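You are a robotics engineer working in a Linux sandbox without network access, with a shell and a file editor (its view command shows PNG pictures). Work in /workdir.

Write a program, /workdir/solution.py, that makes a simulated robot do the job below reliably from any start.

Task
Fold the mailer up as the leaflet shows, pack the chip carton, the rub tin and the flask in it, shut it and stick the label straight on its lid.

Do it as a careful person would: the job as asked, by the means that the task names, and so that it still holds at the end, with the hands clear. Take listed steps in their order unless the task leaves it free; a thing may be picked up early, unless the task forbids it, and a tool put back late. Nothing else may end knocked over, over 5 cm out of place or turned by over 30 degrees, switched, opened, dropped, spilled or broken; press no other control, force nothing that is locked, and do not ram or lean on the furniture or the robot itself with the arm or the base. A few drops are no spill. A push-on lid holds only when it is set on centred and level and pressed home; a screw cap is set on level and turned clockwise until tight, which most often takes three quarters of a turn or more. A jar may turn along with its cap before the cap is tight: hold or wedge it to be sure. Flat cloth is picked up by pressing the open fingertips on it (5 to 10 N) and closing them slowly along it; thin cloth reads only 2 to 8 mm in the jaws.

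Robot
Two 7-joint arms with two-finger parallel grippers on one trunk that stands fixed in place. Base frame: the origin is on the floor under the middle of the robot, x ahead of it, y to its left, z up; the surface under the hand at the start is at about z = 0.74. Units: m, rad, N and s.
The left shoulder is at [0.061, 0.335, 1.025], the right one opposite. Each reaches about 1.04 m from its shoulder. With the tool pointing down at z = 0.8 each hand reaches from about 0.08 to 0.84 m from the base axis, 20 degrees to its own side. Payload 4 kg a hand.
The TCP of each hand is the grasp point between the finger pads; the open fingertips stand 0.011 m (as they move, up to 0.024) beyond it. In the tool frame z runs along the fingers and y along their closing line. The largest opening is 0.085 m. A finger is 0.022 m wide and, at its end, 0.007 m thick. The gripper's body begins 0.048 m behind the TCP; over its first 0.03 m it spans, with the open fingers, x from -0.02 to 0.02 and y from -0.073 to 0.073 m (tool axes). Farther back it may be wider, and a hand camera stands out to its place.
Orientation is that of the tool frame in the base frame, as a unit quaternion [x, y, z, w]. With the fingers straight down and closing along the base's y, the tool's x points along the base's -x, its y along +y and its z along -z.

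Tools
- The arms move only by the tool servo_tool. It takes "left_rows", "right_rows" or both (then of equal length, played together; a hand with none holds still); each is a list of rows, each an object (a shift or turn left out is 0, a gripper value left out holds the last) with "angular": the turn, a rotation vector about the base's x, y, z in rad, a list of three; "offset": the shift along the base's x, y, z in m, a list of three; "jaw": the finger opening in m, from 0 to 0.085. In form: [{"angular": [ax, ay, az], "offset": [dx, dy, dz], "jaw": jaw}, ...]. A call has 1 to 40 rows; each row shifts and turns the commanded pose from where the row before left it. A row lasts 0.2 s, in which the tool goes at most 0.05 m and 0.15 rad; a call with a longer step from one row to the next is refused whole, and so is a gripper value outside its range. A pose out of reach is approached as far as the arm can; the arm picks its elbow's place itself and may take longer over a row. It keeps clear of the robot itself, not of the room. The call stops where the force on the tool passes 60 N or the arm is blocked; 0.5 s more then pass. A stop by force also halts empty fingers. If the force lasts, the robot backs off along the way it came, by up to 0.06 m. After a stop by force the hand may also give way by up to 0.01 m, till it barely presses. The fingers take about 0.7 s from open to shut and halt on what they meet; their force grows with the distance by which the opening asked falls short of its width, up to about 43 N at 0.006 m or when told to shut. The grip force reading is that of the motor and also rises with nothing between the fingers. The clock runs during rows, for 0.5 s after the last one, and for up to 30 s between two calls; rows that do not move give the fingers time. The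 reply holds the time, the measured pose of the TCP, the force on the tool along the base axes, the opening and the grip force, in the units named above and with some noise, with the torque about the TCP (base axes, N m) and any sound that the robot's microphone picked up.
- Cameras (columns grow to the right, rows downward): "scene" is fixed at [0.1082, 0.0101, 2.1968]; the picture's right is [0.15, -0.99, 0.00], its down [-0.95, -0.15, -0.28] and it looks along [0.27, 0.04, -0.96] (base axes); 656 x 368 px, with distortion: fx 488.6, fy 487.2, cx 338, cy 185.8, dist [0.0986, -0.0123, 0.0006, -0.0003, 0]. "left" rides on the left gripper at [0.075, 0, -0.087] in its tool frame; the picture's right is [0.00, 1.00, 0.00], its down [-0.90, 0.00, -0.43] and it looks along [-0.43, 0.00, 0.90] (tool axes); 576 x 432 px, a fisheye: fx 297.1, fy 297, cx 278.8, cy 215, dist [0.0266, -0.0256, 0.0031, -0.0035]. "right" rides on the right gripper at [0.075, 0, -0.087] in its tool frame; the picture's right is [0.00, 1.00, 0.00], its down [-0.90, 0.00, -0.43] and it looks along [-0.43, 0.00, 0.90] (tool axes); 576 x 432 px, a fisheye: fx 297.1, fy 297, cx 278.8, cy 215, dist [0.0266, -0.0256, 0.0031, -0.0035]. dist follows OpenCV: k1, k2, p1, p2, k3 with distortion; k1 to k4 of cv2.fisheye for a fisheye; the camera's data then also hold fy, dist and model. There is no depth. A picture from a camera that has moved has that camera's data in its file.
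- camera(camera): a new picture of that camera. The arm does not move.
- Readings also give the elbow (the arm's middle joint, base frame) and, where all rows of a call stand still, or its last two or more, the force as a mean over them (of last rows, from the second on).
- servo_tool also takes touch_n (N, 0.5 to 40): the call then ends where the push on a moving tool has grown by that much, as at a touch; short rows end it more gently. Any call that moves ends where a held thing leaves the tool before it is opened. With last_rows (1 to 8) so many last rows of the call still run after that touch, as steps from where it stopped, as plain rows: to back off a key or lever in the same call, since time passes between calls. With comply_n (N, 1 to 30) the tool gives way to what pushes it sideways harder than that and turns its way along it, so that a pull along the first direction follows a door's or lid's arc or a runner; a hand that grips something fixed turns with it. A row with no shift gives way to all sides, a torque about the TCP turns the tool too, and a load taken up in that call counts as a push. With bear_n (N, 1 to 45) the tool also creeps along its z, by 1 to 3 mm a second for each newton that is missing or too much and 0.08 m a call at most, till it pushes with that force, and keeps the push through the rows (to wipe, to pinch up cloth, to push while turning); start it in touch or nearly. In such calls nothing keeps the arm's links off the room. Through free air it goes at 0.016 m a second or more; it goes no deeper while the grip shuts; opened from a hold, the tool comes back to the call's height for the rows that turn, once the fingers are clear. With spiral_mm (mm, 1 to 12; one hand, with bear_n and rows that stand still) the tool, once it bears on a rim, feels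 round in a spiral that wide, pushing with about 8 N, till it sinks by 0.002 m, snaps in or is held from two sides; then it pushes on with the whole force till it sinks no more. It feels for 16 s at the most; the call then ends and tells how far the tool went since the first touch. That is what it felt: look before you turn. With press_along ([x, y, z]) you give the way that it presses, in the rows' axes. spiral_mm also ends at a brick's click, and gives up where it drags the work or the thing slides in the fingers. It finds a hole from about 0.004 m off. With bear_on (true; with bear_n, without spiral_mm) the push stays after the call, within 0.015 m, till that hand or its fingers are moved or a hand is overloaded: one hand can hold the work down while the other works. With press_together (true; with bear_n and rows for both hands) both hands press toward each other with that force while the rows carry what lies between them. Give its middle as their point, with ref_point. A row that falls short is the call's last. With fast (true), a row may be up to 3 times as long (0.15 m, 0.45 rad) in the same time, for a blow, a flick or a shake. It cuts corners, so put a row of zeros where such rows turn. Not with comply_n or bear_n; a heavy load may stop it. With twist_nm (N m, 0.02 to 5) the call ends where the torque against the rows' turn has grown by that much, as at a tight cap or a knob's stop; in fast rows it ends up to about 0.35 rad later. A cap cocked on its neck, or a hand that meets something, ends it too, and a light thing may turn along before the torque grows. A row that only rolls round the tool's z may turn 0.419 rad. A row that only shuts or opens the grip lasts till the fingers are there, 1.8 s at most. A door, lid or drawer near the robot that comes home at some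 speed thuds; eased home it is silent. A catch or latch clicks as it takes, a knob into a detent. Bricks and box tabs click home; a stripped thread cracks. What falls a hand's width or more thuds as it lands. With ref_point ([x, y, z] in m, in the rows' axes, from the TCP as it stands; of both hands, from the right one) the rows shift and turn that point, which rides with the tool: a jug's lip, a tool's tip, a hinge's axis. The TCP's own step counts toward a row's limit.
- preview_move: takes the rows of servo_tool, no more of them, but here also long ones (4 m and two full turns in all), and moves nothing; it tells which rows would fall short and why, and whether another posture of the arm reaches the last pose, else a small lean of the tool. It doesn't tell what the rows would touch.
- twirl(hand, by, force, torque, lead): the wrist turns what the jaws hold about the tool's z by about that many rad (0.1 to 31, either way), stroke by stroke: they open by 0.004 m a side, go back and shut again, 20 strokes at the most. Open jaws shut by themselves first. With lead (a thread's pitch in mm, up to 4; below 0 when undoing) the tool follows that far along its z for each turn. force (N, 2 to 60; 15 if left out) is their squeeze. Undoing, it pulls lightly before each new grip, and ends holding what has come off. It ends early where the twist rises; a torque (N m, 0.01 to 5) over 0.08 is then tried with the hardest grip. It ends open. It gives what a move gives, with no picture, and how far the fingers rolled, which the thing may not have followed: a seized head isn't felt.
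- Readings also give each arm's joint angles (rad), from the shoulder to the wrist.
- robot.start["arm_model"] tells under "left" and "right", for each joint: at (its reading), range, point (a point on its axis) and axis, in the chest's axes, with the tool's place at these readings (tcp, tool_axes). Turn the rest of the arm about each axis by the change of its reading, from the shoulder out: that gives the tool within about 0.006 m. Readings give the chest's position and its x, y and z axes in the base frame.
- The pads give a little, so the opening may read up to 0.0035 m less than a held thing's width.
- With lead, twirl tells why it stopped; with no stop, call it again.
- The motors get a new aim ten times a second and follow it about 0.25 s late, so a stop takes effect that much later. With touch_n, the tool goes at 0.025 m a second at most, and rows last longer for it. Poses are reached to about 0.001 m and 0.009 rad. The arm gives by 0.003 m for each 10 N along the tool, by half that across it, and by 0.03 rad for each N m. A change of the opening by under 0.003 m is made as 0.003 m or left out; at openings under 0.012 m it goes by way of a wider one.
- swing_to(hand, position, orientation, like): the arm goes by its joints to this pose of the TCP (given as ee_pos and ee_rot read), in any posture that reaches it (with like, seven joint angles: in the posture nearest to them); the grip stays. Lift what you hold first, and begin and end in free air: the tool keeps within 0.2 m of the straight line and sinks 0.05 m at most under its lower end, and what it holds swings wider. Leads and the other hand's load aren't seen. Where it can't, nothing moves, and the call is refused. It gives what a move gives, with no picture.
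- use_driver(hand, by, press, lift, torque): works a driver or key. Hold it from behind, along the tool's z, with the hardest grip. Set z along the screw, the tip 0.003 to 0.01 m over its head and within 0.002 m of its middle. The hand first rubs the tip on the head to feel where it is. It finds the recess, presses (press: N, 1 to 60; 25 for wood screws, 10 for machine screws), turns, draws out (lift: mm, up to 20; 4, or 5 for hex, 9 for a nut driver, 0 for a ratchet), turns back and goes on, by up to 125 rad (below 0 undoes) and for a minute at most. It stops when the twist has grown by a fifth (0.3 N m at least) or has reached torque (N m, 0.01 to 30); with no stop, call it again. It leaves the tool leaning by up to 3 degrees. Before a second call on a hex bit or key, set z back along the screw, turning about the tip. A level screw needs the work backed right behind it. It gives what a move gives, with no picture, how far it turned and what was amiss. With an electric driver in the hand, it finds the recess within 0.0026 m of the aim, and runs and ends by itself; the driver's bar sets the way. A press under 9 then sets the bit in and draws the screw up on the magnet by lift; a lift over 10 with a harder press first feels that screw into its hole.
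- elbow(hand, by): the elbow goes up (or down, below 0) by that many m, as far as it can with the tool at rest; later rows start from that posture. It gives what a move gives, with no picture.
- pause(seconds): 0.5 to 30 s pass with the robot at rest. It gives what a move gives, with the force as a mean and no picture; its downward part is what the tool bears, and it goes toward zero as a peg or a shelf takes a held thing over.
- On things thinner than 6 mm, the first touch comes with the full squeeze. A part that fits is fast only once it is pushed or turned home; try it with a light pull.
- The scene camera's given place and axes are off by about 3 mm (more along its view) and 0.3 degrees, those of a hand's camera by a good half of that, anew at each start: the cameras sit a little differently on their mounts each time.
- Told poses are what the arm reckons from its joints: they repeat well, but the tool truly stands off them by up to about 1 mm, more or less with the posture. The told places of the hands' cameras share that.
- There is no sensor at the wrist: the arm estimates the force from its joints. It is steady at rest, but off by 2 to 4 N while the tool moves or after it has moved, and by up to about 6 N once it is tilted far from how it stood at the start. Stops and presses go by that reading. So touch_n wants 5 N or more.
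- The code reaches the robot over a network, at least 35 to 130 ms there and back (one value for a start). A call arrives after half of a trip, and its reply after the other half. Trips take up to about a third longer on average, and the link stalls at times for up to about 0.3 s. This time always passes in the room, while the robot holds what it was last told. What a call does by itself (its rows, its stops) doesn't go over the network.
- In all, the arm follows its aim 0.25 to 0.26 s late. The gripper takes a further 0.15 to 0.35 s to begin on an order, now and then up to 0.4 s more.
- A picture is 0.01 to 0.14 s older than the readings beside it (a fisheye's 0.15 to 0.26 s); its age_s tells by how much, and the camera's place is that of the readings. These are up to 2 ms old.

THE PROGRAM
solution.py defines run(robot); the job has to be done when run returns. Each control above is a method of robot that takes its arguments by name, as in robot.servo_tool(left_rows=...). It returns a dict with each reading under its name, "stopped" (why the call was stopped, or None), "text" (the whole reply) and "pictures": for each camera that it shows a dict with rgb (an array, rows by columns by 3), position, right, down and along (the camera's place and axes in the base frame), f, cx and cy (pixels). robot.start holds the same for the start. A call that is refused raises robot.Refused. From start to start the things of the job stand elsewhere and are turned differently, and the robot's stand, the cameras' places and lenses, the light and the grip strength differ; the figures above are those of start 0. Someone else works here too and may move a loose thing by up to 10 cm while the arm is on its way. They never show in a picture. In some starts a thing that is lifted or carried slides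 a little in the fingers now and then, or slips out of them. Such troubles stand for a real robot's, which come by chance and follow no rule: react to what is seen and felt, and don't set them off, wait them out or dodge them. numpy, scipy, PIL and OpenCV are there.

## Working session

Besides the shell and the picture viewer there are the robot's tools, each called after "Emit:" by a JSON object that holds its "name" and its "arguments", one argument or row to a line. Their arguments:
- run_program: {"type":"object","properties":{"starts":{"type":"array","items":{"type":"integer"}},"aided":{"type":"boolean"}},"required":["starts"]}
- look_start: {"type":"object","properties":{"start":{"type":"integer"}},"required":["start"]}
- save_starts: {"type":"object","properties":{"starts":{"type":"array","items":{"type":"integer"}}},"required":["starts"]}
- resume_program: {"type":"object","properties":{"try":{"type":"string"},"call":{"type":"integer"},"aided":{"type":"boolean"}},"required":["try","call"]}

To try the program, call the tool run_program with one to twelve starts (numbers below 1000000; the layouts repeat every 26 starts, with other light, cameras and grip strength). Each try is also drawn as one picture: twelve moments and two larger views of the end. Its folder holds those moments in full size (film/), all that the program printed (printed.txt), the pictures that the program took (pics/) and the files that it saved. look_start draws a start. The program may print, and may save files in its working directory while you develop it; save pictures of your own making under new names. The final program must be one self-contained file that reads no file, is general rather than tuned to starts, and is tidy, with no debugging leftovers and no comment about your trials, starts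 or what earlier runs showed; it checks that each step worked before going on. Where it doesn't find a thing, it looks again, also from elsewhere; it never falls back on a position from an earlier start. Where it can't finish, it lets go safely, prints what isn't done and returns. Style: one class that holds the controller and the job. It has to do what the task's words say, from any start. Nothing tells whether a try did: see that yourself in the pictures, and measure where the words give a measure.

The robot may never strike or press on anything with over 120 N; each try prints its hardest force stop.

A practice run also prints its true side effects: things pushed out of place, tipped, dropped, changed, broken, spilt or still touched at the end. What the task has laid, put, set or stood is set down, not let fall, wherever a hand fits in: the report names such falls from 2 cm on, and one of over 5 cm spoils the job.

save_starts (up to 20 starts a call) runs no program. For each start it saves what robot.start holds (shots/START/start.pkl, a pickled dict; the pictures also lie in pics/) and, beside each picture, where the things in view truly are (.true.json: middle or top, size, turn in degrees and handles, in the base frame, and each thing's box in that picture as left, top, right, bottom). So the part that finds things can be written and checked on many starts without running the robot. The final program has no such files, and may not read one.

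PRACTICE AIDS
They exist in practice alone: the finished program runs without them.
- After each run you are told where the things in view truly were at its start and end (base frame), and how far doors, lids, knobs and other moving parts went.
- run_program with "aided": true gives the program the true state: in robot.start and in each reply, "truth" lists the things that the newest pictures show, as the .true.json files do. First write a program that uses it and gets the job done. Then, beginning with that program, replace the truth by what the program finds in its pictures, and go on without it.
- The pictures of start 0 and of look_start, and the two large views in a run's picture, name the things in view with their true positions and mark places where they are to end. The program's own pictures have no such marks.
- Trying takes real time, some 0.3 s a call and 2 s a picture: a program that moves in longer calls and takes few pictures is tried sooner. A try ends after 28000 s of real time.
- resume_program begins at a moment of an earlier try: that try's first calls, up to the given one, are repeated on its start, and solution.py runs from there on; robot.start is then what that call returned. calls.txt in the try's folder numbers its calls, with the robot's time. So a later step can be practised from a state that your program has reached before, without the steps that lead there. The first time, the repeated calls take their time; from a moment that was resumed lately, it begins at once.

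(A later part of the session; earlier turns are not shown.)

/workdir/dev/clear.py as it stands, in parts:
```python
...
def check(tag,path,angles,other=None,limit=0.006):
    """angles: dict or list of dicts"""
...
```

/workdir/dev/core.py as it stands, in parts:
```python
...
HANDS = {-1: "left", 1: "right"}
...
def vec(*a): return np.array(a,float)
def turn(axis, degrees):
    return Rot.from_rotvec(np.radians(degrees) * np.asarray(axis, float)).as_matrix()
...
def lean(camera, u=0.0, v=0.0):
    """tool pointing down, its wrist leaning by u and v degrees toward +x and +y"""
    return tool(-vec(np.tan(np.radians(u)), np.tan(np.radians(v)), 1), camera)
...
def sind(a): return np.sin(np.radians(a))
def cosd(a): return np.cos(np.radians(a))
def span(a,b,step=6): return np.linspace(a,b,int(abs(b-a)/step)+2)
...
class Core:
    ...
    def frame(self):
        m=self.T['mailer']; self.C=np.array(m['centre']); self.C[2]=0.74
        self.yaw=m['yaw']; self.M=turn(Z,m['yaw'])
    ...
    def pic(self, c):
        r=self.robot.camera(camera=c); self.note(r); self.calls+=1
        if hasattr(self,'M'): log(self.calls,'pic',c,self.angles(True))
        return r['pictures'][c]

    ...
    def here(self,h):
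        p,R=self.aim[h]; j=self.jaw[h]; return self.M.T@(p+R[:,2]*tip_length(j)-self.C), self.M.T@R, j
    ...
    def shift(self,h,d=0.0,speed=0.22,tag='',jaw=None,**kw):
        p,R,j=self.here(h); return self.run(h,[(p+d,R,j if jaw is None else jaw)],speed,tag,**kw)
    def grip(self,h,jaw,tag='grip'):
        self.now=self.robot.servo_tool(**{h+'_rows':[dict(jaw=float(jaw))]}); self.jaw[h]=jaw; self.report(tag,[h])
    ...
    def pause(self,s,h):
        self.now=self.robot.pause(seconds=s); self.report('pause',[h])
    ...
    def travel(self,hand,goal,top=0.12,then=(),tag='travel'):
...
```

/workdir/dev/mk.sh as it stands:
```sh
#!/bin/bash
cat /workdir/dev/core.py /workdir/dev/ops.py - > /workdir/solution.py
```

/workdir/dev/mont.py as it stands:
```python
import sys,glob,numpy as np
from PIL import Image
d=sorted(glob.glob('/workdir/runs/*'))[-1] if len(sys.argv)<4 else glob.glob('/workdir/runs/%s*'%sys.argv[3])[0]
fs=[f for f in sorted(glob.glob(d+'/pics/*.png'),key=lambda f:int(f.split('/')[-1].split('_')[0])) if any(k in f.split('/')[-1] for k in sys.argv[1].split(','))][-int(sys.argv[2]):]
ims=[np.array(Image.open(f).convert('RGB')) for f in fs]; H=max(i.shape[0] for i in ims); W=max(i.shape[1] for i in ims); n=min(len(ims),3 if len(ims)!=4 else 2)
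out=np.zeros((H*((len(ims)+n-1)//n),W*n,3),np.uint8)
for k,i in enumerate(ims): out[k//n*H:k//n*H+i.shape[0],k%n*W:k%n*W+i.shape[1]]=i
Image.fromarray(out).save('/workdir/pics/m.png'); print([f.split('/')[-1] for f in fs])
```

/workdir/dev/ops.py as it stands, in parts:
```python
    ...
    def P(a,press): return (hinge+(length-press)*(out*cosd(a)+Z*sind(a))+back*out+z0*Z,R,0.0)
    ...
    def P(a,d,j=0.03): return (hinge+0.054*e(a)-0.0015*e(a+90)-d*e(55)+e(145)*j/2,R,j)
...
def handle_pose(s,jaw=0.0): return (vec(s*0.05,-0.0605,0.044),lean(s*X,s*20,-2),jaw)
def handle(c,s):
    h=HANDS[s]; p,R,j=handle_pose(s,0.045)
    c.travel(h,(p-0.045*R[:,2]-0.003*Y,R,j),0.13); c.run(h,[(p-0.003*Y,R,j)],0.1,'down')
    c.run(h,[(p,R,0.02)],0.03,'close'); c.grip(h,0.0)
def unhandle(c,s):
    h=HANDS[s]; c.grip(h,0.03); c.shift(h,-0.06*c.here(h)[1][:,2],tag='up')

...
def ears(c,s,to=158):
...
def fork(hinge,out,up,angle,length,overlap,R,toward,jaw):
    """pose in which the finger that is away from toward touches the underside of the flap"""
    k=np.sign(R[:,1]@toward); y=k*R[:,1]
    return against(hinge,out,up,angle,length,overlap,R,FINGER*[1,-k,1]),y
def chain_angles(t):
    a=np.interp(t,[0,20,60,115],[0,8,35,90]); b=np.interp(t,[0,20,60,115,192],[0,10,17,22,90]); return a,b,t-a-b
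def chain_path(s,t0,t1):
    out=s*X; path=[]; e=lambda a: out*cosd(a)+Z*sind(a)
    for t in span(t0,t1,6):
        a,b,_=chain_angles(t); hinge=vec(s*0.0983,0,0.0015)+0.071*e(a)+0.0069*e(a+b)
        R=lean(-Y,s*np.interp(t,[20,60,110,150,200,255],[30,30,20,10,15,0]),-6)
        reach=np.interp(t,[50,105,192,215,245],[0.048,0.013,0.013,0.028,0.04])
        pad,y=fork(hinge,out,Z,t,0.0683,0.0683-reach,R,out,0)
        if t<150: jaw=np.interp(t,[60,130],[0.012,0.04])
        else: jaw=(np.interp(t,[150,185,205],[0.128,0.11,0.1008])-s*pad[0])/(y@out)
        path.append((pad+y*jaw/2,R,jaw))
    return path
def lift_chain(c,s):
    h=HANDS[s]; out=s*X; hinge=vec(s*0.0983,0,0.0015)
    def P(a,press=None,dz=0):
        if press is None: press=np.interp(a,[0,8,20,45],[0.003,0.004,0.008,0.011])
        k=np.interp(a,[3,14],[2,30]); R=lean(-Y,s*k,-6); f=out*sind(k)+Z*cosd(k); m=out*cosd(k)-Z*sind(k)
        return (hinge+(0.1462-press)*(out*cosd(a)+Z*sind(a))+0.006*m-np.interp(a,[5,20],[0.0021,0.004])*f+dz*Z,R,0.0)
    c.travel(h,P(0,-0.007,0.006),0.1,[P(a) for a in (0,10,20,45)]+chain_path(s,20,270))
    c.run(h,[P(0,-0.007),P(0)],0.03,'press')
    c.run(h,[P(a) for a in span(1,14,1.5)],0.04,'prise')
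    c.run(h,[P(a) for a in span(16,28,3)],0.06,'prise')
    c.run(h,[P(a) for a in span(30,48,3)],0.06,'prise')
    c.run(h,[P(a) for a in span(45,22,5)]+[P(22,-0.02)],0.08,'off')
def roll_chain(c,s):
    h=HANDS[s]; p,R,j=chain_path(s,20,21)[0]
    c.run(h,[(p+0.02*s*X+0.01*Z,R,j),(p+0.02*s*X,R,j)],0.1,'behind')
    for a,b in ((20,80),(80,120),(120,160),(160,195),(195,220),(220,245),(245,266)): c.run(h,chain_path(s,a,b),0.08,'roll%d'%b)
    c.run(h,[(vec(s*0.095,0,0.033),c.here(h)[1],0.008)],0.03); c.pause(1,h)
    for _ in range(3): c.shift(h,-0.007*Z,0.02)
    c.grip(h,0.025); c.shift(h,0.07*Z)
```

```bash
cd /workdir; dev/L | cut -c1-200
```

```text
/workdir/runs/038_start17
1 pic scene bw=63 fw=42 lbe=10?
2 78s shove l(9,16,41) e(-1,10,13) F(-6,10,18) r(193,2,4) e(-0,-0,0) F(-1,-2,31) o86  | bw=141 l=2 rbe=-7
   at 144.3
3 79s pause l(9,12,37) e(-1,7,9) F(-4,7,12)  | bw=146 lbe=-20 rbe=-20
   at 149.1
4 80s more l(9,11,35) e(-1,7,10) F(-3,6,13)  | bw=148 lbe=-26 rbe=-25
   at 150.8
5 81s more l(9,10,33) e(-1,7,10) F(-4,7,13)  | lbe=-30 rbe=-29
   at 152.4
6 82s more l(9,9,32) e(-1,7,10) F(-4,6,15)  | bw=150 lbe=-35 rbe=-34
   at 153.6
7 83s more l(9,9,31) e(-1,6,10) F(-5,5,17)  | bw=152 lbe=-41 rbe=-40
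   at 155.1
8 84s more l(9,8,29) e(-1,6,10) F(-4,5,15)  | bw=154 lbe=-49 rbe=-48
   at 157.1
9 85s more l(9,6,26) e(-1,5,9) F(-4,5,13)  | bw=158 lbe=-59 rbe=-59
   at 159.9
10 86s more l(9,5,23) e(-1,4,8) F(-4,4,12)  | bw=161 lbe=-70 rbe=-70
   at 162.6
11 88s less l(10,6,25) e(-0,3,3) F(-3,3,2)  | bw=159 lbe=-69 rbe=-69
12 90s pause l(10,6,25) e(-0,3,3) F(-2,3,1)  | 
13 94s back l(11,78,60) e(1,-0,0) F(-1,1,1)  | bw=96 lbe=-36 rbe=-36
14 98s away l(-240,-100,111) e(0,-0,1) F(-0,2,-3)  | 
15 pic scene bw=96 fw=42 lbe=-36? rbe=-36
16 101s travel l(21,-137,24) e(1,0,0) F(0,-0,1)  | 
   q 1.6,0.6,0.6,2.3,1.3,-0.1,-0.9 sw-18
17 106s shove l(21,-7,40) e(1,-2,12) F(-4,-10,24)  | bw=94 fw=143 lfe=-8 rfe=-8 M(0,6,0) y-1 t0
   at 145.8
18 108s pause l(21,-5,36) e(1,0,8) F(-2,-5,16)  | fw=147 lfe=-22 rfe=-22 M(0,6,0) y-1 t0
   at 149.9
19 109s more l(21,-4,35) e(1,0,9) F(-2,-6,19)  | fw=149 lfe=-27 rfe=-27 M(0,6,0) y-1 t0
   at 151.7
20 110s more l(21,-3,33) e(1,0,10) F(-2,-7,20)  | fw=150 lfe=-32 rfe=-32 M(0,6,0) y-1 t0
   at 153.1
21 111s more l(21,-2,32) e(2,1,10) F(-3,-6,19)  | fw=152 lfe=-39 rfe=-39 M(0,6,0) y-1 t0
   at 154.6
22 112s more l(21,-1,30) e(1,1,9) F(-4,-4,18)  | fw=155 lfe=-48 rfe=-48 M(0,6,0) y-1 t0
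   at 157.0
23 113s more l(21,1,26) e(1,2,9) F(-3,-4,16)  | fw=158 lfe=-61 rfe=-61 M(0,6,0) y-1 t0
   at 160.1
24 114s less l(21,1,27) e(1,3,4) F(-0,1,5)  | lfe=-64 rfe=-64 M(0,6,0) y-1 t0
25 117s pause l(21,1,27) e(1,3,4) F(-0,1,6)  | M(0,6,0) y-1 t0
26 120s back l(21,-78,60) e(1,-0,0) F(0,1,1)  | fw=92 lfe=-33 rfe=-33 M(0,6,1) y-1 t0
27 122s  l(21,-78,120) e(1,-0,0) F(-1,-0,-1)  | M(0,6,1) y-1 t0
28 123s unhold r(194,-0,40) e(1,-4,-14) F(-1,-0,-0) o85  | M(0,5,0) y-1 t0
29 129s travel l(-220,-19,160) e(0,1,0) F(0,1,-2)  | M(0,5,0) y-1 t0
   q 0.4,0.3,0.2,2.0,-0.1,0.9,-1.8 sw-1
30 pic scene bw=94 fw=92 lbe=-36? lfe=-33 rbe=-36 rfe=-33 M(0,5,0) y-1 t0
31 131s travel r(65,-64,86) e(-0,1,-1) F(-1,-1,2) o45  | 
   q 1.0,0.5,0.7,2.1,-1.1,0.7,-1.1 sw-17
32 132s down r(50,-63,43) e(0,1,-1) F(-0,-1,2) o45  | 
33 134s close r(51,-60,43) e(1,1,-1) F(-1,-1,0) o20  | 
34 135s grip r(51,-60,43) e(1,1,-1) F(-1,-1,0) o3 g27  | fw=88
35 pic scene bw=94 fw=88 lbe=-36? lfe=-33? rbe=-36 rfe=-33
   cost 0.39, via rest 0.00 sw25
36 138s to rest l(-269,-39,170) e(1,1,0) F(1,2,-2)  | bw=92
37 142s swing l(-270,-40,170) e(0,-0,-0) F(0,-0,-3)  | bw=90
38 145s travel l(-168,136,45) e(1,1,-0) F(-0,1,3)  | 
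   q -0.6,1.3,-1.1,1.4,0.4,1.1,-1.9 sw60
39 153s back ear l(-63,31,29) e(-0,-0,-1) F(-1,1,2)  | bw=83 lbe=148
40 157s pause l(-63,31,29) e(-1,-0,-1) F(-1,1,2)  | 
41 160s ease l(-118,23,20) e(-0,0,-0) F(2,1,2)  | lbe=86
42 161s  l(-118,23,90) e(-1,1,0) F(-0,1,2)  | 
43 170s travel l(-104,-113,36) e(-0,-0,-0) F(-1,2,-0)  | 
   q -0.2,1.0,-1.4,2.3,1.4,1.0,1.0 sw58
44 176s front ear l(-63,-29,36) e(0,0,-0) F(-2,3,-2)  | lfe=155
45 180s pause l(-63,-29,36) e(0,0,-0) F(-1,3,-2)  | 
46 183s ease l(-121,-23,36) e(-0,0,-0) F(1,1,-1)  | lfe=90
47 184s  l(-121,-24,116) e(-1,-0,-0) F(0,1,-1)  | 
48 pic left bw=84 fw=88 lbe=86 lfe=90 rbe=-36? rfe=-33
49 pic scene bw=84 fw=88 lbe=86 lfe=90 rbe=-36? rfe=-33
   cost 0.18, via rest 0.00 sw25
50 187s to rest l(-270,-41,170) e(0,-1,-0) F(1,1,-1)  | 
51 190s swing l(-270,-39,170) e(-0,1,-0) F(0,-0,-2)  | 
52 192s travel l(-257,-1,4) e(0,-0,-1) F(-0,-0,0)  | 
   q -0.3,0.7,-0.6,2.2,1.0,0.4,2.0 sw23
53 193s press l(-252,0,1) e(-4,0,2) F(-6,-1,7)  | 
54 196s prise l(-241,1,30) e(-3,1,0) F(-6,2,0) r(53,-60,43) e(3,1,-1) F(4,-1,1) o3 g28  | liw=10 low=3 lwt=10 M(3,-0,1) y0 t0
55 197s prise l(-224,1,59) e(-2,1,0) F(-5,2,-0)  | liw=14 low=11 lwt=21 M(2,-0,1) y0 t0
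56 200s prise l(-192,-0,95) e(-0,-0,-0) F(-3,3,2)  | low=26 lwt=31
57 202s off l(-256,0,57) e(-0,0,-0) F(0,1,-0)  | liw=1 low=8 lwt=12
58 203s behind l(-266,-1,9) e(-0,-1,-0) F(-0,1,2) o12  | 
59 207s roll80 l(-168,-1,88) e(-1,-1,-0) F(-2,1,-0) o20  | liw=7 low=52 lwt=22
60 209s roll120 l(-113,0,88) e(-1,0,-0) F(-4,-1,0) o36  | lbe=90 liw=5 low=90 lwt=20
61 211s roll160 l(-102,-0,82) e(0,-0,2) F(-2,0,4) o44  | liw=10 lwt=47
62 213s roll195 l(-91,0,69) e(-0,0,2) F(-2,1,7) o32  | lwt=87
63 216s roll220 l(-84,-0,54) e(0,-0,2) F(-1,1,5) o36 g2 r(51,-60,43) e(1,0,-1) F(-1,-1,2) o3 g28  | liw=41 lwt=92
64 217s roll245 l(-87,-1,37) e(-1,-0,0) F(3,1,2) o29  | bw=85 liw=57 lwt=95
65 219s roll266 l(-91,-0,35) e(2,-0,2) F(5,0,3) o20 g18  | liw=72 lwt=92
66 220s  l(-93,-0,35) e(2,-0,2) F(4,-0,3) o18 g26  | liw=84 lwt=84
67 222s pause l(-93,-0,35) e(2,-0,2) F(4,-0,2) o18 g26  | 
68 223s  l(-93,-0,35) e(2,-0,9) F(1,-2,19) o18 g26  | 
69 224s  l(-93,-0,35) e(2,-0,16) F(-1,-6,34) o18 g26  | liw=85
70 225s  l(-92,1,31) e(2,1,19) F(-1,-7,40) o19 g29  | lwt=82
71 227s grip l(-92,1,32) e(2,0,19) F(-0,1,-2) o25  | liw=103 lwt=71
72 228s  l(-96,-0,82) e(-1,-0,-0) F(-0,2,-2) o25  | 
73 pic left bw=85 fw=88 lbe=90 lfe=90 liw=103 low=90 lwt=72 rbe=-36? rfe=-32
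74 pic scene bw=85 fw=88 lbe=90? lfe=90 liw=103 low=90 lwt=72 rbe=-36? rfe=-32
```

```bash
cd /workdir; python - <<'E'
s=open('dev/ops.py').read()
s+='''
def clamp(s,k,jaw,z=0.059,ask=None):
    """fork round the side wall, the outer pad's heel on its outside, the wrist leaning outward by k"""
    R=lean(-Y,s*k,-6); y=R[:,1]*np.sign(R[0,1]*s)
    return (vec(s*0.0998,0,z)+0.037*R[:,2]-y*jaw/2,R,jaw if ask is None else ask)
def seat(c,s):
    h=HANDS[s]
    c.run(h,chain_path(s,220,236)+[clamp(s,-4,0.034,0.068),clamp(s,-12,0.038)],0.05,'lean')
    c.run(h,[clamp(s,-12+8*t,0.038-0.02*t,ask=0.036-0.024*t) for t in np.linspace(0,1,8)],0.03,'close')
    c.run(h,[clamp(s,-4+4*t,0.018-0.008*t,ask=0.012-0.012*t) for t in np.linspace(0,1,5)],0.03,'close'); c.pic(h)
    for _ in range(3): c.shift(h,-0.007*Z,0.02)
    c.pic(h); c.shift(h,0.018*Z,0.03)
    c.grip(h,0.025); c.pic(h); c.shift(h,0.07*Z)
'''
open('dev/ops.py','w').write(s)
E
dev/mk.sh <<'E'
def run(robot):
    c=Core(robot); c.pic('scene'); c.pic('left'); c.frame(); c.jaw['right']=0.0; h='left'
    seat(c,-1); c.pause(3,h); c.pic('left')
E
sed -n '92,96p' runs/038_start17/calls.txt
```

```text
92 211.1 s servo_tool
93 213.1 s servo_tool
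94 215.5 s servo_tool
95 217.3 s servo_tool
96 218.9 s servo_tool
```

Emit:
{"name": "resume_program", "arguments": {
  "try": "038_start17",
  "call": 94,
  "aided": true
}}

```text
start 17: the program ran to its end; ended at 233 s after 16 calls; force stops 0; side effects: wm box front is still touched; picture: runs/039_start17/film.png
truly, at the start (base frame, m): mailer middle [0.435, 0.029, 0.741], turned -86.0 degrees; chip carton middle [0.531, 0.374, 0.748], turned 33.0 degrees; mailer inside top [0.439, 0.03, 0.743], turned -86.0 degrees; rub tin middle [0.609, 0.51, 0.748], turned 135.0 degrees; flask middle [0.698, 0.334, 0.748], turned 78.0 degrees; label middle [0.462, -0.363, 0.815], turned -58.0 degrees; mailer left inner wall middle [0.419, 0.24, 0.741], turned to 0.0 degrees (shut 90.0, open 0.0); mailer left wall top middle [0.421, 0.202, 0.741], turned to 0.0 degrees (shut 90.0, open 0.0); mailer left outer wall middle [0.424, 0.163, 0.741], turned to -0.0 degrees (shut 90.0, open 0.0); mailer left back ear middle [0.518, 0.158, 0.741], turned to 0.0 degrees (shut 90.0, open 0.0); mailer right outer wall middle [0.445, -0.104, 0.741], turned to -0.0 degrees (shut 90.0, open 0.0); mailer right wall top middle [0.448, -0.143, 0.741], turned to 0.0 degrees (shut 90.0, open 0.0); mailer right inner wall middle [0.451, -0.181, 0.741], turned to 0.0 degrees (shut 90.0, open 0.0); mailer right back ear middle [0.537, -0.085, 0.741], turned to 0.0 degrees (shut 90.0, open 0.0); mailer left front ear middle [0.333, 0.143, 0.741], turned to -0.0 degrees (shut 90.0, open 0.0); mailer right front ear middle [0.351, -0.099, 0.741], turned to -0.0 degrees (shut 90.0, open 0.0)
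truly, at the end (base frame, m): mailer middle [0.445, 0.028, 0.742], turned -88.0 degrees; chip carton middle [0.531, 0.374, 0.748], turned 33.0 degrees; mailer inside top [0.449, 0.029, 0.743], turned -88.0 degrees; rub tin middle [0.609, 0.51, 0.748], turned 135.0 degrees; flask middle [0.698, 0.334, 0.748], turned 78.0 degrees; label middle [0.462, -0.363, 0.815], turned -58.0 degrees; mailer left wall top middle [0.442, 0.124, 0.813], turned to 81.7 degrees (shut 90.0, open 0.0); mailer front wall middle [0.385, 0.027, 0.777], turned to 88.4 degrees (shut 90.0, open 0.0); mailer left lid wing middle [0.504, 0.144, 0.87], turned to 1.1 degrees (shut 90.0, open 0.0); mailer right front ear middle [0.375, -0.091, 0.775], turned to -32.5 degrees (shut 90.0, open 0.0); mailer left inner wall middle [0.442, 0.12, 0.779], turned to 97.6 degrees (shut 90.0, open 0.0); mailer left outer wall middle [0.442, 0.127, 0.777], turned to 89.6 degrees (shut 90.0, open 0.0); mailer left back ear middle [0.476, 0.125, 0.777], turned to 89.5 degrees (shut 90.0, open 0.0); mailer left front ear middle [0.409, 0.122, 0.776], turned to 89.5 degrees (shut 90.0, open 0.0); mailer lid middle [0.508, 0.031, 0.87], turned to 0.4 degrees (shut 90.0, open 0.0); mailer right outer wall middle [0.449, -0.105, 0.742], turned to 0.4 degrees (shut 90.0, open 0.0)
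truly, parts that move: mailer left inner wall turns from 90 (shut) to 0 (open) degrees: 0 at the start, 0 to 110.7 on the way, 97.6 at the end; mailer left wall top turns from 90 (shut) to 0 (open) degrees: 0 at the start, 0 to 98.5 on the way, 81.7 at the end; mailer left outer wall turns from 90 (shut) to 0 (open) degrees: -0 at the start, -0 to 90.4 on the way, 89.6 at the end; mailer left back ear turns from 90 (shut) to 0 (open) degrees: 0 at the start, -70.3 to 147.5 on the way, 89.5 at the end; mailer right outer wall turns from 90 (shut) to 0 (open) degrees: -0 at the start, -0 to 0.4 on the way, 0.4 at the end; mailer right wall top turns from 90 (shut) to 0 (open) degrees: 0 at the start, -0.8 to 0 on the way, -0.4 at the end; mailer right inner wall turns from 90 (shut) to 0 (open) degrees: 0 at the start, 0 to 0.9 on the way, 0.5 at the end; mailer right back ear turns from 90 (shut) to 0 (open) degrees: 0 at the start, -70.3 to 0.2 on the way, -35.6 at the end
```

```bash
cd /workdir; dev/L | cut -c1-200; python dev/mont.py left 4
```

```text
/workdir/runs/039_start17
1 pic scene bw=85 fw=88 lbe=90 lfe=90 liw=40 low=90 lwt=92 rfe=-32
2 pic left bw=85 fw=88 lbe=90? lfe=90 liw=38 low=90 lwt=92 rfe=-32
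3 219s lean l(-90,4,20) e(-1,1,1) F(-3,-0,7) o40 g4  | liw=62 lwt=98
4 221s close l(-95,4,20) e(-2,0,-1) F(-1,1,1) o14 g4  | liw=108 lwt=69
5 223s close l(-96,4,20) e(-1,1,-2) F(-0,1,1) o9 g24  | liw=111
6 pic left bw=86 fw=88 lbe=90? lfe=90 liw=111 low=90 lwt=69 rfe=-32
7 224s  l(-96,4,20) e(-1,1,5) F(-3,-1,15) o9 g24  | 
8 225s  l(-96,5,18) e(-1,0,10) F(-5,-4,27) o10 g25  heard: click, click | liw=100 lwt=81
9 226s  l(-96,6,12) e(-1,1,11) F(-6,-2,29) o10 g24  | 
10 pic left bw=87 fw=88 lbe=90? lfe=90 liw=99 low=90 lwt=82 rfe=-32
11 227s  l(-97,4,14) e(-2,0,-5) F(-3,3,-6) o9 g24  | M(-1,-1,2) y0 t1
12 228s grip l(-96,4,17) e(-1,-0,-2) F(0,1,-2) o25  | 
13 pic left bw=88 fw=88 lbe=90? lfe=90 liw=98 low=90 lwt=82 rfe=-32
14 229s  l(-96,3,87) e(-2,-0,-2) F(-2,0,-2) o25  | 
15 233s pause l(-96,3,87) e(-1,-0,-3) F(-2,0,-2) o25  | 
16 pic left bw=88 fw=88 lbe=90? lfe=90 liw=98 low=90 lwt=82 rfe=-32
['128_left.png', '132_left.png', '136_left.png', '139_left.png']
```

```bash
cd /workdir; python - <<'E'
s=open('dev/ops.py').read()
a=s.index("    for a,b in ((20,80),(80,120)"); b=s.index("def clamp")
s=s[:a]+'''    c.run(h,chain_path(s,20,160),0.1,'roll'); c.run(h,chain_path(s,160,220),0.06,'roll'); seat(c,s)

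'''+s[b:]
s=s.replace('''0.03,'close'); c.pic(h)
    for _ in range(3): c.shift(h,-0.007*Z,0.02)
    c.pic(h); c.shift(h,0.018*Z,0.03)
    c.grip(h,0.025); c.pic(h); c.shift(h,0.07*Z)''','''0.03,'close')
    c.shift(h,-0.019*Z,0.02,'drag'); c.shift(h,0.01*Z,0.03)
    c.grip(h,0.025); c.shift(h,0.09*Z)''')
open('dev/ops.py','w').write(s)
E
dev/mk.sh <<'E'
def run(robot):
    c=Core(robot); c.pic('scene'); c.pic('left'); c.frame(); c.jaw['right']=0.0
    c.travel('left',(vec(-0.2,-0.06,0.14),lean(-X),0.045),0.12)
    unhandle(c,1); c.travel('right',(vec(0.24,-0.02,0.15),lean(X),0.0),0.12); c.pic('scene'); c.frame()
    handle(c,-1); c.pic('scene'); c.frame()
    ears(c,1); c.shift('right',0.08*Z); c.pic('right'); c.pic('scene'); c.frame(); lift_chain(c,1); roll_chain(c,1); c.pic('right')
    c.travel('right',(vec(0.24,-0.06,0.15),lean(X),0.0),0.12); unhandle(c,-1); c.travel('left',(vec(-0.24,-0.06,0.15),lean(-X),0.085),0.12);c.pic('scene')
E
tail -1 runs/039_start17/calls.txt
```

```text
110 233.2 s camera
```

Emit:
{"name": "resume_program", "arguments": {
  "try": "039_start17",
  "call": 110,
  "aided": true
}}

```text
start 17: the program ran to its end; ended at 348 s after 48 calls; force stops 2, the hardest at 78 N; side effects: none; picture: runs/040_start17/film.png
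truly, at the start (base frame, m): mailer middle [0.435, 0.029, 0.741], turned -86.0 degrees; chip carton middle [0.531, 0.374, 0.748], turned 33.0 degrees; mailer inside top [0.439, 0.03, 0.743], turned -86.0 degrees; rub tin middle [0.609, 0.51, 0.748], turned 135.0 degrees; flask middle [0.698, 0.334, 0.748], turned 78.0 degrees; label middle [0.462, -0.363, 0.815], turned -58.0 degrees; mailer left inner wall middle [0.419, 0.24, 0.741], turned to 0.0 degrees (shut 90.0, open 0.0); mailer left wall top middle [0.421, 0.202, 0.741], turned to 0.0 degrees (shut 90.0, open 0.0); mailer left outer wall middle [0.424, 0.163, 0.741], turned to -0.0 degrees (shut 90.0, open 0.0); mailer left back ear middle [0.518, 0.158, 0.741], turned to 0.0 degrees (shut 90.0, open 0.0); mailer right outer wall middle [0.445, -0.104, 0.741], turned to -0.0 degrees (shut 90.0, open 0.0); mailer right wall top middle [0.448, -0.143, 0.741], turned to 0.0 degrees (shut 90.0, open 0.0); mailer right inner wall middle [0.451, -0.181, 0.741], turned to 0.0 degrees (shut 90.0, open 0.0); mailer right back ear middle [0.537, -0.085, 0.741], turned to 0.0 degrees (shut 90.0, open 0.0); mailer left front ear middle [0.333, 0.143, 0.741], turned to -0.0 degrees (shut 90.0, open 0.0); mailer right front ear middle [0.351, -0.099, 0.741], turned to -0.0 degrees (shut 90.0, open 0.0)
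truly, at the end (base frame, m): mailer middle [0.446, 0.029, 0.741], turned -88.0 degrees; chip carton middle [0.531, 0.374, 0.748], turned 33.0 degrees; mailer inside top [0.45, 0.029, 0.743], turned -88.0 degrees; rub tin middle [0.609, 0.51, 0.748], turned 135.0 degrees; flask middle [0.698, 0.334, 0.748], turned 78.0 degrees; label middle [0.459, -0.366, 0.815], turned -55.0 degrees; mailer right inner wall middle [0.453, -0.179, 0.766], turned to 3.6 degrees (shut 90.0, open 0.0); mailer left lid wing middle [0.499, 0.144, 0.87], turned to 1.0 degrees (shut 90.0, open 0.0); mailer left wall top middle [0.443, 0.124, 0.813], turned to 81.9 degrees (shut 90.0, open 0.0); mailer right lid wing middle [0.507, -0.083, 0.87], turned to 0.1 degrees (shut 90.0, open 0.0); mailer right wall top middle [0.452, -0.143, 0.752], turned to 9.9 degrees (shut 90.0, open 0.0); mailer left front ear middle [0.409, 0.123, 0.776], turned to 89.5 degrees (shut 90.0, open 0.0); mailer left outer wall middle [0.443, 0.127, 0.777], turned to 89.7 degrees (shut 90.0, open 0.0); mailer right front ear middle [0.416, -0.068, 0.776], turned to 88.0 degrees (shut 90.0, open 0.0); mailer left inner wall middle [0.443, 0.12, 0.778], turned to 97.4 degrees (shut 90.0, open 0.0); mailer right outer wall middle [0.45, -0.105, 0.746], turned to 7.7 degrees (shut 90.0, open 0.0)
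truly, parts that move: mailer left inner wall turns from 90 (shut) to 0 (open) degrees: 0 at the start, 0 to 110.7 on the way, 97.4 at the end; mailer left wall top turns from 90 (shut) to 0 (open) degrees: 0 at the start, 0 to 98.5 on the way, 81.9 at the end; mailer left outer wall turns from 90 (shut) to 0 (open) degrees: -0 at the start, -0 to 90.4 on the way, 89.7 at the end; mailer left back ear turns from 90 (shut) to 0 (open) degrees: 0 at the start, 0 to 90.3 on the way, 89.5 at the end; mailer right outer wall turns from 90 (shut) to 0 (open) degrees: -0 at the start, -0 to 27.4 on the way, 7.7 at the end; mailer right wall top turns from 90 (shut) to 0 (open) degrees: 0 at the start, -0.3 to 26.9 on the way, 9.9 at the end; mailer right inner wall turns from 90 (shut) to 0 (open) degrees: 0 at the start, 0 to 15.8 on the way, 3.6 at the end; mailer right back ear turns from 90 (shut) to 0 (open) degrees: 0 at the start, -35.5 to 152.7 on the way, 88.3 at the end
```

```bash
cd /workdir; dev/L | cut -c1-200
```

```text
/workdir/runs/040_start17
1 pic scene bw=88 fw=88 lbe=90 lfe=90 liw=98 low=90 lwt=82 rfe=-32
2 pic left bw=88 fw=88 lbe=90 lfe=90 liw=98 low=90 lwt=82 rfe=-32
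3 242s travel l(-198,-58,141) e(2,2,1) F(1,1,-2) o45  | rbe=-36
   q 0.5,0.3,0.3,2.1,-0.1,0.8,-1.8 sw-3
4 243s grip r(51,-60,44) e(0,0,0) F(-1,-1,2) o30  | 
5 244s up r(71,-62,101) e(-0,-0,0) F(1,1,1) o30  | 
6 246s travel r(240,-20,150) e(0,0,-0) F(-1,-1,1)  | 
   q 1.0,0.5,0.9,1.9,-0.5,1.0,-1.4 sw-23
7 pic scene bw=88 fw=88 lbe=90 lfe=90 liw=98 low=90 lwt=82 rbe=-36? rfe=-32
8 248s travel l(-64,-64,87) e(1,1,1) F(-0,1,1) o45  | 
   q 0.4,0.4,-0.0,2.2,-0.7,0.4,-1.4 sw1
9 249s down l(-49,-62,44) e(1,1,-0) F(-1,1,2) o45  | 
10 251s close l(-49,-59,44) e(1,2,0) F(-1,1,0) o20  | 
11 252s grip l(-49,-59,44) e(1,2,0) F(-0,1,0) o3 g28  | 
12 pic scene bw=88 fw=88 lbe=90 lfe=90 liw=98 low=90 lwt=82 rbe=-36? rfe=-32?
13 255s travel r(168,136,46) e(-0,1,1) F(-1,-1,3)  | 
   q 0.2,1.1,0.5,1.3,-1.1,1.4,-1.0 sw-24
14 262s back ear r(61,31,30) e(-1,0,0) F(-1,-2,-0)  | rbe=153
15 266s pause r(61,31,30) e(-1,0,0) F(-1,-2,-0)  | 
16 270s ease r(116,22,20) e(-1,-0,1) F(-2,-2,2)  | rbe=88
17 270s  r(117,22,90) e(-1,-1,0) F(-0,-1,1)  | 
   cost 0.30, via rest 0.00 sw25
18 278s to rest r(269,-40,170) e(-1,0,-0) F(-1,1,-1)  | 
19 282s swing r(270,-40,169) e(0,-0,-1) F(-0,-2,0)  | 
20 284s travel r(104,-113,36) e(-0,-0,0) F(0,0,0)  | 
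   q 0.3,0.6,-0.6,2.2,1.0,0.4,1.5 sw18
21 291s front ear r(63,-29,36) e(-0,0,-0) F(1,1,1)  | rfe=153
22 295s pause r(63,-29,36) e(0,0,-0) F(1,1,0)  | 
23 298s ease r(121,-24,36) e(0,-0,-0) F(-0,-1,0)  | rfe=88
24 300s  r(121,-23,116) e(1,0,0) F(-1,-1,1)  | 
25 pic right bw=89 fw=88 lbe=90 lfe=90 liw=98 low=90 lwt=82 rbe=88 rfe=88
26 pic scene bw=89 fw=88 lbe=90 lfe=90 liw=98 low=90 lwt=82 rbe=88 rfe=88
27 303s travel r(257,1,5) e(-1,1,-0) F(-1,-1,1)  | 
   q -0.2,0.8,-0.7,2.1,1.0,0.5,2.0 sw26
28 304s press r(249,1,1) e(2,1,1) F(4,-1,4)  | M(-2,0,1) y0 t0
29 307s prise r(237,1,34) e(-1,1,5) F(-2,-3,11) l(-51,-61,44) e(-1,1,0) F(-7,-0,3) o3 g28  | riw=13 row=2 rwt=13 M(-3,-1,1) y0 t0
30 308s prise r(224,2,60) e(1,2,1) F(4,-1,2)  | riw=15 row=11 rwt=19 M(-3,0,1) y0 t0
31 311s prise r(192,1,96) e(-0,1,1) F(2,-3,1)  | row=27 rwt=27
32 313s off r(255,1,57) e(-0,1,0) F(-1,-1,-0) l(-48,-60,44) e(2,2,0) F(-0,1,0) o3 g28  | riw=4 rwt=10
33 314s behind r(258,4,43) e(-9,3,34) F(-2,-2,3) o2 in row 3 (right hand): the force on the tool passed its limit at 78 N (the readings are from after the stop) | 
34 315s roll r(257,7,42) e(161,5,-37) F(0,-1,1) o12 in row 3 (right hand): the force on the tool passed its limit at 73 N (the readings are from after the stop) | 
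35 322s roll r(77,-0,52) e(-1,-2,-1) F(-1,0,2) o34  | rbe=92 rfe=93 row=8
36 325s lean r(82,4,18) e(-1,-2,-1) F(-1,0,2) o39  | rbe=88 rfe=88
37 327s close r(86,4,21) e(-1,-2,-2) F(-0,-0,0) o12  | bw=90 rbe=94 rfe=94
38 329s close r(89,4,21) e(-1,-2,-2) F(-1,-0,1) o10 g31  | rbe=92 rfe=92 M(-1,0,2) y0 t1
39 331s drag r(84,4,18) e(-6,-2,15) F(1,-9,31) o12 g31  | rbe=98 rfe=97
40 332s  r(87,4,19) e(-3,-2,5) F(1,-6,13) o12 g30  | rbe=94 rfe=94
41 334s grip r(87,4,19) e(-3,-1,5) F(-1,-2,0) o24  | rbe=88 rfe=88
42 335s  r(88,3,103) e(-1,-2,-1) F(-1,-0,-0) o24  | 
43 pic right bw=91 fw=88 lbe=90? lfe=90 liw=97 low=90 lwt=82 rbe=88 rfe=88 riw=4? row=8 rwt=10?
44 343s travel r(236,-68,150) e(-3,-3,-1) F(-2,-1,0)  | 
   q 0.6,0.4,0.4,1.8,-0.3,1.2,-1.5 sw-10
45 345s grip l(-49,-60,45) e(1,2,0) F(1,2,1) o30  | 
46 346s up l(-69,-62,101) e(2,1,0) F(-0,2,-2) o30  | 
47 347s travel l(-239,-58,150) e(1,2,0) F(2,-0,-1) o85  | 
   q 0.5,0.3,0.3,2.1,-0.1,0.8,-1.7 sw-4
48 pic scene bw=91? fw=88 lbe=90? lfe=90 liw=97 low=90 lwt=82 rbe=88? rfe=88 riw=4 row=8 rwt=10
```

```bash
cd /workdir; cat >> dev/ops.py <<'E'
def carry(c,h,C,yaw):
    p,R,j=c.here(h); M=turn(Z,yaw); D=c.M.T@M; d=c.M.T@(np.r_[C,0.74]-c.C)
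    c.run(h,[(p+0.002*Z,R,j),(d+D@p+0.002*Z,D@R,j),(d+D@p,D@R,j)],0.12,'carry')
    c.C=np.r_[C,0.74]; c.M=M; c.yaw=yaw
E
dev/mk.sh <<'E'
def run(robot):
    c=Core(robot); c.pic('scene'); c.pic('right'); c.frame(); c.jaw['left']=0.0
    c.shift('right',0.06*Z); carry(c,'left',(0.446,0.11),-90); c.pic('scene'); c.frame(); roll_chain(c,1); c.pic('right')
    c.travel('right',(vec(0.24,-0.06,0.15),lean(X),0.0),0.12); unhandle(c,-1); c.travel('left',(vec(-0.24,-0.06,0.15),lean(-X),0.085),0.12);c.pic('scene')
E
```

```text
(no output)
```

Emit:
{"name": "resume_program", "arguments": {
  "try": "040_start17",
  "call": 142,
  "aided": true
}}

```text
start 17: the program ran to its end; ended at 366 s after 22 calls; force stops 0; side effects: none; picture: runs/041_start17/film.png
truly, at the start (base frame, m): mailer middle [0.435, 0.029, 0.741], turned -86.0 degrees; chip carton middle [0.531, 0.374, 0.748], turned 33.0 degrees; mailer inside top [0.439, 0.03, 0.743], turned -86.0 degrees; rub tin middle [0.609, 0.51, 0.748], turned 135.0 degrees; flask middle [0.698, 0.334, 0.748], turned 78.0 degrees; label middle [0.462, -0.363, 0.815], turned -58.0 degrees; mailer left inner wall middle [0.419, 0.24, 0.741], turned to 0.0 degrees (shut 90.0, open 0.0); mailer left wall top middle [0.421, 0.202, 0.741], turned to 0.0 degrees (shut 90.0, open 0.0); mailer left outer wall middle [0.424, 0.163, 0.741], turned to -0.0 degrees (shut 90.0, open 0.0); mailer left back ear middle [0.518, 0.158, 0.741], turned to 0.0 degrees (shut 90.0, open 0.0); mailer right outer wall middle [0.445, -0.104, 0.741], turned to -0.0 degrees (shut 90.0, open 0.0); mailer right wall top middle [0.448, -0.143, 0.741], turned to 0.0 degrees (shut 90.0, open 0.0); mailer right inner wall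 middle [0.451, -0.181, 0.741], turned to 0.0 degrees (shut 90.0, open 0.0); mailer right back ear middle [0.537, -0.085, 0.741], turned to 0.0 degrees (shut 90.0, open 0.0); mailer left front ear middle [0.333, 0.143, 0.741], turned to -0.0 degrees (shut 90.0, open 0.0); mailer right front ear middle [0.351, -0.099, 0.741], turned to -0.0 degrees (shut 90.0, open 0.0)
truly, at the end (base frame, m): mailer middle [0.449, 0.106, 0.741], turned -91.0 degrees; chip carton middle [0.531, 0.374, 0.748], turned 33.0 degrees; mailer inside top [0.453, 0.106, 0.743], turned -91.0 degrees; rub tin middle [0.609, 0.51, 0.748], turned 135.0 degrees; flask middle [0.698, 0.334, 0.748], turned 78.0 degrees; label middle [0.459, -0.366, 0.815], turned -55.0 degrees; mailer right wall top middle [0.447, -0.036, 0.8], turned to 58.1 degrees (shut 90.0, open 0.0); mailer right inner wall middle [0.447, -0.006, 0.823], turned to 36.3 degrees (shut 90.0, open 0.0); mailer right lid wing middle [0.509, -0.008, 0.87], turned to 0.1 degrees (shut 90.0, open 0.0); mailer left lid wing middle [0.513, 0.219, 0.87], turned to 1.0 degrees (shut 90.0, open 0.0); mailer left wall top middle [0.451, 0.201, 0.813], turned to 81.8 degrees (shut 90.0, open 0.0); mailer right outer wall middle [0.447, -0.015, 0.769], turned to 50.4 degrees (shut 90.0, open 0.0); mailer left front ear middle [0.418, 0.202, 0.776], turned to 89.5 degrees (shut 90.0, open 0.0); mailer right front ear middle [0.414, 0.011, 0.776], turned to 88.1 degrees (shut 90.0, open 0.0); mailer left outer wall middle [0.451, 0.205, 0.777], turned to 89.7 degrees (shut 90.0, open 0.0); mailer left inner wall middle [0.451, 0.198, 0.779], turned to 97.5 degrees (shut 90.0, open 0.0)
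truly, parts that move: mailer left inner wall turns from 90 (shut) to 0 (open) degrees: 0 at the start, 0 to 97.6 on the way, 97.5 at the end; mailer left wall top turns from 90 (shut) to 0 (open) degrees: 0 at the start, 0 to 81.8 on the way, 81.8 at the end; mailer left outer wall turns from 90 (shut) to 0 (open) degrees: -0 at the start, -0 to 89.7 on the way, 89.7 at the end; mailer left back ear turns from 90 (shut) to 0 (open) degrees: 0 at the start, 0 to 89.5 on the way, 89.5 at the end; mailer right outer wall turns from 90 (shut) to 0 (open) degrees: -0 at the start, -0 to 90.3 on the way, 50.4 at the end; mailer right wall top turns from 90 (shut) to 0 (open) degrees: 0 at the start, -0.3 to 99.9 on the way, 58.1 at the end; mailer right inner wall turns from 90 (shut) to 0 (open) degrees: 0 at the start, 0 to 63.8 on the way, 36.3 at the end; mailer right back ear turns from 90 (shut) to 0 (open) degrees: 0 at the start, -35.5 to 152.7 on the way, 88.4 at the end
```

```bash
cd /workdir; dev/L | cut -c1-200
```

```text
/workdir/runs/041_start17
1 pic scene bw=89 fw=88 lbe=90 lfe=90 liw=98 low=90 lwt=82 riw=4 rwt=10
2 pic right bw=89 fw=88 lbe=90 lfe=90 liw=98 low=90 lwt=82 riw=4 rwt=10
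3 315s  r(258,1,116) e(1,0,-1) F(0,-2,2)  | 
4 317s carry l(-131,-56,44) e(0,-0,0) F(1,1,2) o3 g28  | M(-81,3,1) y-2 t0
5 pic scene bw=89 fw=88 lbe=90 lfe=90 liw=98 low=90 lwt=82 riw=4? rwt=10?
6 320s behind r(266,-1,8) e(0,-1,-0) F(0,-0,2) o12  | row=8
7 326s roll r(101,0,82) e(-1,0,3) F(2,-0,6) o44  | rbe=90 rfe=90 riw=13 row=90 rwt=38
8 330s roll r(84,2,59) e(-0,2,6) F(3,1,11) o39 g6  | rwt=100
9 332s lean r(90,5,25) e(1,1,5) F(2,-0,11) o50 g12  | riw=61
10 339s close r(88,3,28) e(-5,-0,3) F(-6,-1,2) o48 g11  | riw=64 rwt=98 M(2,-0,1) y0 t0
11 341s close r(88,3,29) e(-7,-1,4) F(-10,-0,6) o47 g11 l(-44,-60,44) e(3,-0,0) F(8,3,-0) o3 g29  | M(4,-0,1) y-1 t0
12 343s drag r(90,4,14) e(-5,1,7) F(-5,-1,12) o52 g10  | M(4,-0,0) y-1 t0
13 344s  r(91,2,16) e(-4,-1,-1) F(-7,-0,-1) o52 g10  | M(5,-1,2) y-1 t0
14 351s grip r(88,3,16) e(-7,-1,-1) F(-1,0,-2) o52 g10 l(-47,-60,45) e(1,-0,1) F(3,-1,0) o3 g28  | M(2,-1,2) y-1 t0
   resumed after: stopped in row 3 (right hand): the held thing left the tool;
16 353s  r(94,4,104) e(-0,0,0) F(-1,-0,-0) o24 l(-47,-57,49) e(0,2,5) F(-2,1,0) o3 g28  | rbe=88 rfe=88 riw=37 row=64 rwt=64 M(7,3,12) y-1 t6
17 pic right bw=90 fw=89 lbe=90? lfe=90 liw=98 low=90? lwt=82 rbe=88 rfe=88 riw=37 row=64 rwt=64 M(7,3,12) y-1 t6
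18 361s travel r(240,-60,150) e(1,-0,0) F(-0,-0,2)  | rwt=59 M(6,3,13) y0 t6
   q 0.8,0.3,0.4,1.9,-0.2,0.9,-2.0 sw-6
19 363s grip l(-47,-57,49) e(0,2,5) F(-1,1,-0) o30  | M(4,3,0) y-1 t0
20 364s up l(-69,-60,106) e(-0,2,5) F(-1,1,-0) o30  | M(4,3,0) y-1 t0
21 365s travel l(-240,-57,155) e(-0,2,5) F(1,2,-1) o85  | row=50 M(4,3,0) y-1 t0
   q 0.1,0.2,0.2,2.1,-0.1,0.8,-1.4 sw-2
22 pic scene bw=89? fw=89 lbe=90? lfe=90 liw=98 low=90 lwt=82 rbe=88? rfe=88 riw=36 row=50 rwt=58 M(4,3,0) y-1 t0
```

```bash
cd /workdir; python - <<'E'
s=open('dev/ops.py').read()
a=s.index("def chain_angles"); b=s.index("def lift_chain")
s=s[:a]+'''def chain_angles(t):
    a=np.interp(t,[0,20,60,115],[0,8,35,90]); b=np.interp(t,[0,20,60,115,180,254],[0,10,17,20,52,86]); return a,b,t-a-b
def chain_path(s,t0,t1):
    out=s*X; path=[]; e=lambda a: out*cosd(a)+Z*sind(a)
    for t in span(t0,t1,5):
        a,b,_=chain_angles(t); hinge=vec(s*0.0983,0,0.0015)+0.071*e(a)+0.0069*e(a+b)
        k=np.interp(t,[20,60,110,150,205,250],[30,30,20,12,10,-11]); R=lean(-Y,s*k,-6)
        reach=np.interp(t,[90,125,170,250],[0.048,0.057,0.057,0.051])
        pad,y=fork(hinge,out,Z,t,0.0683,0.0683-reach,R,out,0)
        jaw=(np.interp(t,[170,195],[0.108,0.1008])-0.037*sind(min(k,0))-s*pad[0])/(y@out)*np.interp(t,[135,172],[0,1])
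        path.append((pad+y*jaw/2,R,max(jaw,0)))
    return path
'''+s[b:]
s=s.replace("c.run(h,chain_path(s,20,160),0.1,'roll'); c.run(h,chain_path(s,160,220),0.06,'roll'); seat(c,s)","c.run(h,chain_path(s,20,135),0.1,'roll')\n    for a,b in ((135,175),(175,215),(215,250)): c.run(h,chain_path(s,a,b),0.04,'roll')\n    seat(c,s)")
s=s.replace("    c.run(h,chain_path(s,220,236)+[clamp(s,-4,0.034,0.068),clamp(s,-12,0.038)],0.05,'lean')\n","")
s=s.replace("c.run(h,[clamp(s,-12+8*t,0.038-0.02*t,ask=0.036-0.024*t) for t in np.linspace(0,1,8)],0.03,'close')","c.run(h,[clamp(s,-11+7*t,0.033-0.015*t,ask=0.031-0.019*t) for t in np.linspace(0,1,7)],0.03,'close')")
s=s.replace("+chain_path(s,20,270))","+chain_path(s,20,250))")
open('dev/ops.py','w').write(s)
E
cat > /tmp/t.py <<'E'
exec(open('/workdir/dev/clear.py').read())
s=1; T=span(20,250,5); P=chain_path(s,20,250)
check('chain',P,[dict({'back':88,'front':88,'right back ear':90,'right front ear':90},**dict(zip(['right outer','right top','right inner'],chain_angles(t)))) for t in T],handle_pose(-1))
for t,w in list(zip(T,P))[20::3]: print(round(t),w[0],round(w[2],4))
print(P[-1][0],P[-1][2],clamp(1,-11,0.033)[0])
E
python /tmp/t.py
dev/mk.sh <<'E'
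def run(robot):
    c=Core(robot); c.pic('scene'); c.pic('right'); c.frame(); c.jaw['left']=0.0
    roll_chain(c,1); c.pic('right')
    c.travel('right',(vec(0.24,-0.06,0.15),lean(X),0.0),0.12); unhandle(c,-1); c.travel('left',(vec(-0.24,-0.06,0.15),lean(-X),0.085),0.12);c.pic('scene')
E
```

```text
chain 48 f1/right inner -1@0(0-47); f2/right inner 4@23(19-30); f2/right top 2@42(30-47); f2/right outer 1@37(33-47); f2/right front ear 4@37(35-47); f2/right back ear 4@37(35-45); link/right outer -1@47(40-47); link/right top -1@47(40-47); link/right inner 4@47(44-47)
118 [0.0763 0.     0.131 ] 0.0
133 [0.061  0.     0.1247] 0.0
147 [0.0588 0.     0.1109] 0.02
162 [0.065  0.     0.0935] 0.0501
177 [0.0714 0.     0.0761] 0.0707
191 [0.0698 0.     0.062 ] 0.0653
206 [0.0715 0.     0.049 ] 0.0594
221 [ 0.0753 -0.      0.0407] 0.051
235 [0.0818 0.     0.034 ] 0.0435
250 [ 0.0899 -0.      0.0295] 0.0365
[ 0.0899 -0.      0.0295] 0.036493571833579264 [0.0906 0.0038 0.0197]
```

Emit:
{"name": "resume_program", "arguments": {
  "try": "041_start17",
  "call": 146,
  "aided": true
}}

```text
start 17: the program ran to its end; ended at 357 s after 19 calls; force stops 0; side effects: none; picture: runs/042_start17/film.png
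truly, at the start (base frame, m): mailer middle [0.435, 0.029, 0.741], turned -86.0 degrees; chip carton middle [0.531, 0.374, 0.748], turned 33.0 degrees; mailer inside top [0.439, 0.03, 0.743], turned -86.0 degrees; rub tin middle [0.609, 0.51, 0.748], turned 135.0 degrees; flask middle [0.698, 0.334, 0.748], turned 78.0 degrees; label middle [0.462, -0.363, 0.815], turned -58.0 degrees; mailer left inner wall middle [0.419, 0.24, 0.741], turned to 0.0 degrees (shut 90.0, open 0.0); mailer left wall top middle [0.421, 0.202, 0.741], turned to 0.0 degrees (shut 90.0, open 0.0); mailer left outer wall middle [0.424, 0.163, 0.741], turned to -0.0 degrees (shut 90.0, open 0.0); mailer left back ear middle [0.518, 0.158, 0.741], turned to 0.0 degrees (shut 90.0, open 0.0); mailer right outer wall middle [0.445, -0.104, 0.741], turned to -0.0 degrees (shut 90.0, open 0.0); mailer right wall top middle [0.448, -0.143, 0.741], turned to 0.0 degrees (shut 90.0, open 0.0); mailer right inner wall middle [0.451, -0.181, 0.741], turned to 0.0 degrees (shut 90.0, open 0.0); mailer right back ear middle [0.537, -0.085, 0.741], turned to 0.0 degrees (shut 90.0, open 0.0); mailer left front ear middle [0.333, 0.143, 0.741], turned to -0.0 degrees (shut 90.0, open 0.0); mailer right front ear middle [0.351, -0.099, 0.741], turned to -0.0 degrees (shut 90.0, open 0.0)
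truly, at the end (base frame, m): mailer middle [0.446, 0.11, 0.741], turned -90.0 degrees; chip carton middle [0.531, 0.374, 0.748], turned 33.0 degrees; mailer inside top [0.45, 0.11, 0.743], turned -90.0 degrees; rub tin middle [0.609, 0.51, 0.748], turned 135.0 degrees; flask middle [0.698, 0.334, 0.748], turned 78.0 degrees; label middle [0.459, -0.366, 0.815], turned -55.0 degrees; mailer left lid wing middle [0.506, 0.224, 0.87], turned to 1.0 degrees (shut 90.0, open 0.0); mailer left wall top middle [0.446, 0.205, 0.813], turned to 81.8 degrees (shut 90.0, open 0.0); mailer right lid wing middle [0.507, -0.003, 0.87], turned to 0.1 degrees (shut 90.0, open 0.0); mailer right wall top middle [0.446, 0.015, 0.813], turned to 81.8 degrees (shut 90.0, open 0.0); mailer left outer wall middle [0.446, 0.209, 0.777], turned to 89.7 degrees (shut 90.0, open 0.0); mailer left inner wall middle [0.446, 0.201, 0.779], turned to 97.6 degrees (shut 90.0, open 0.0); mailer right front ear middle [0.413, 0.015, 0.776], turned to 89.5 degrees (shut 90.0, open 0.0); mailer right outer wall middle [0.446, 0.011, 0.777], turned to 89.7 degrees (shut 90.0, open 0.0); mailer right inner wall middle [0.446, 0.019, 0.779], turned to 97.6 degrees (shut 90.0, open 0.0); mailer right back ear middle [0.479, 0.015, 0.776], turned to 89.5 degrees (shut 90.0, open 0.0)
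truly, parts that move: mailer left inner wall turns from 90 (shut) to 0 (open) degrees: 0 at the start, 0 to 97.6 on the way, 97.6 at the end; mailer left wall top turns from 90 (shut) to 0 (open) degrees: 0 at the start, 0 to 81.8 on the way, 81.8 at the end; mailer left outer wall turns from 90 (shut) to 0 (open) degrees: -0 at the start, -0 to 89.7 on the way, 89.7 at the end; mailer left back ear turns from 90 (shut) to 0 (open) degrees: 0 at the start, 0 to 89.5 on the way, 89.5 at the end; mailer right outer wall turns from 90 (shut) to 0 (open) degrees: -0 at the start, -0 to 90.3 on the way, 89.7 at the end; mailer right wall top turns from 90 (shut) to 0 (open) degrees: 0 at the start, 0 to 99.7 on the way, 81.8 at the end; mailer right inner wall turns from 90 (shut) to 0 (open) degrees: 0 at the start, 0 to 110.4 on the way, 97.6 at the end; mailer right back ear turns from 90 (shut) to 0 (open) degrees: 0 at the start, 0 to 90 on the way, 89.5 at the end
```

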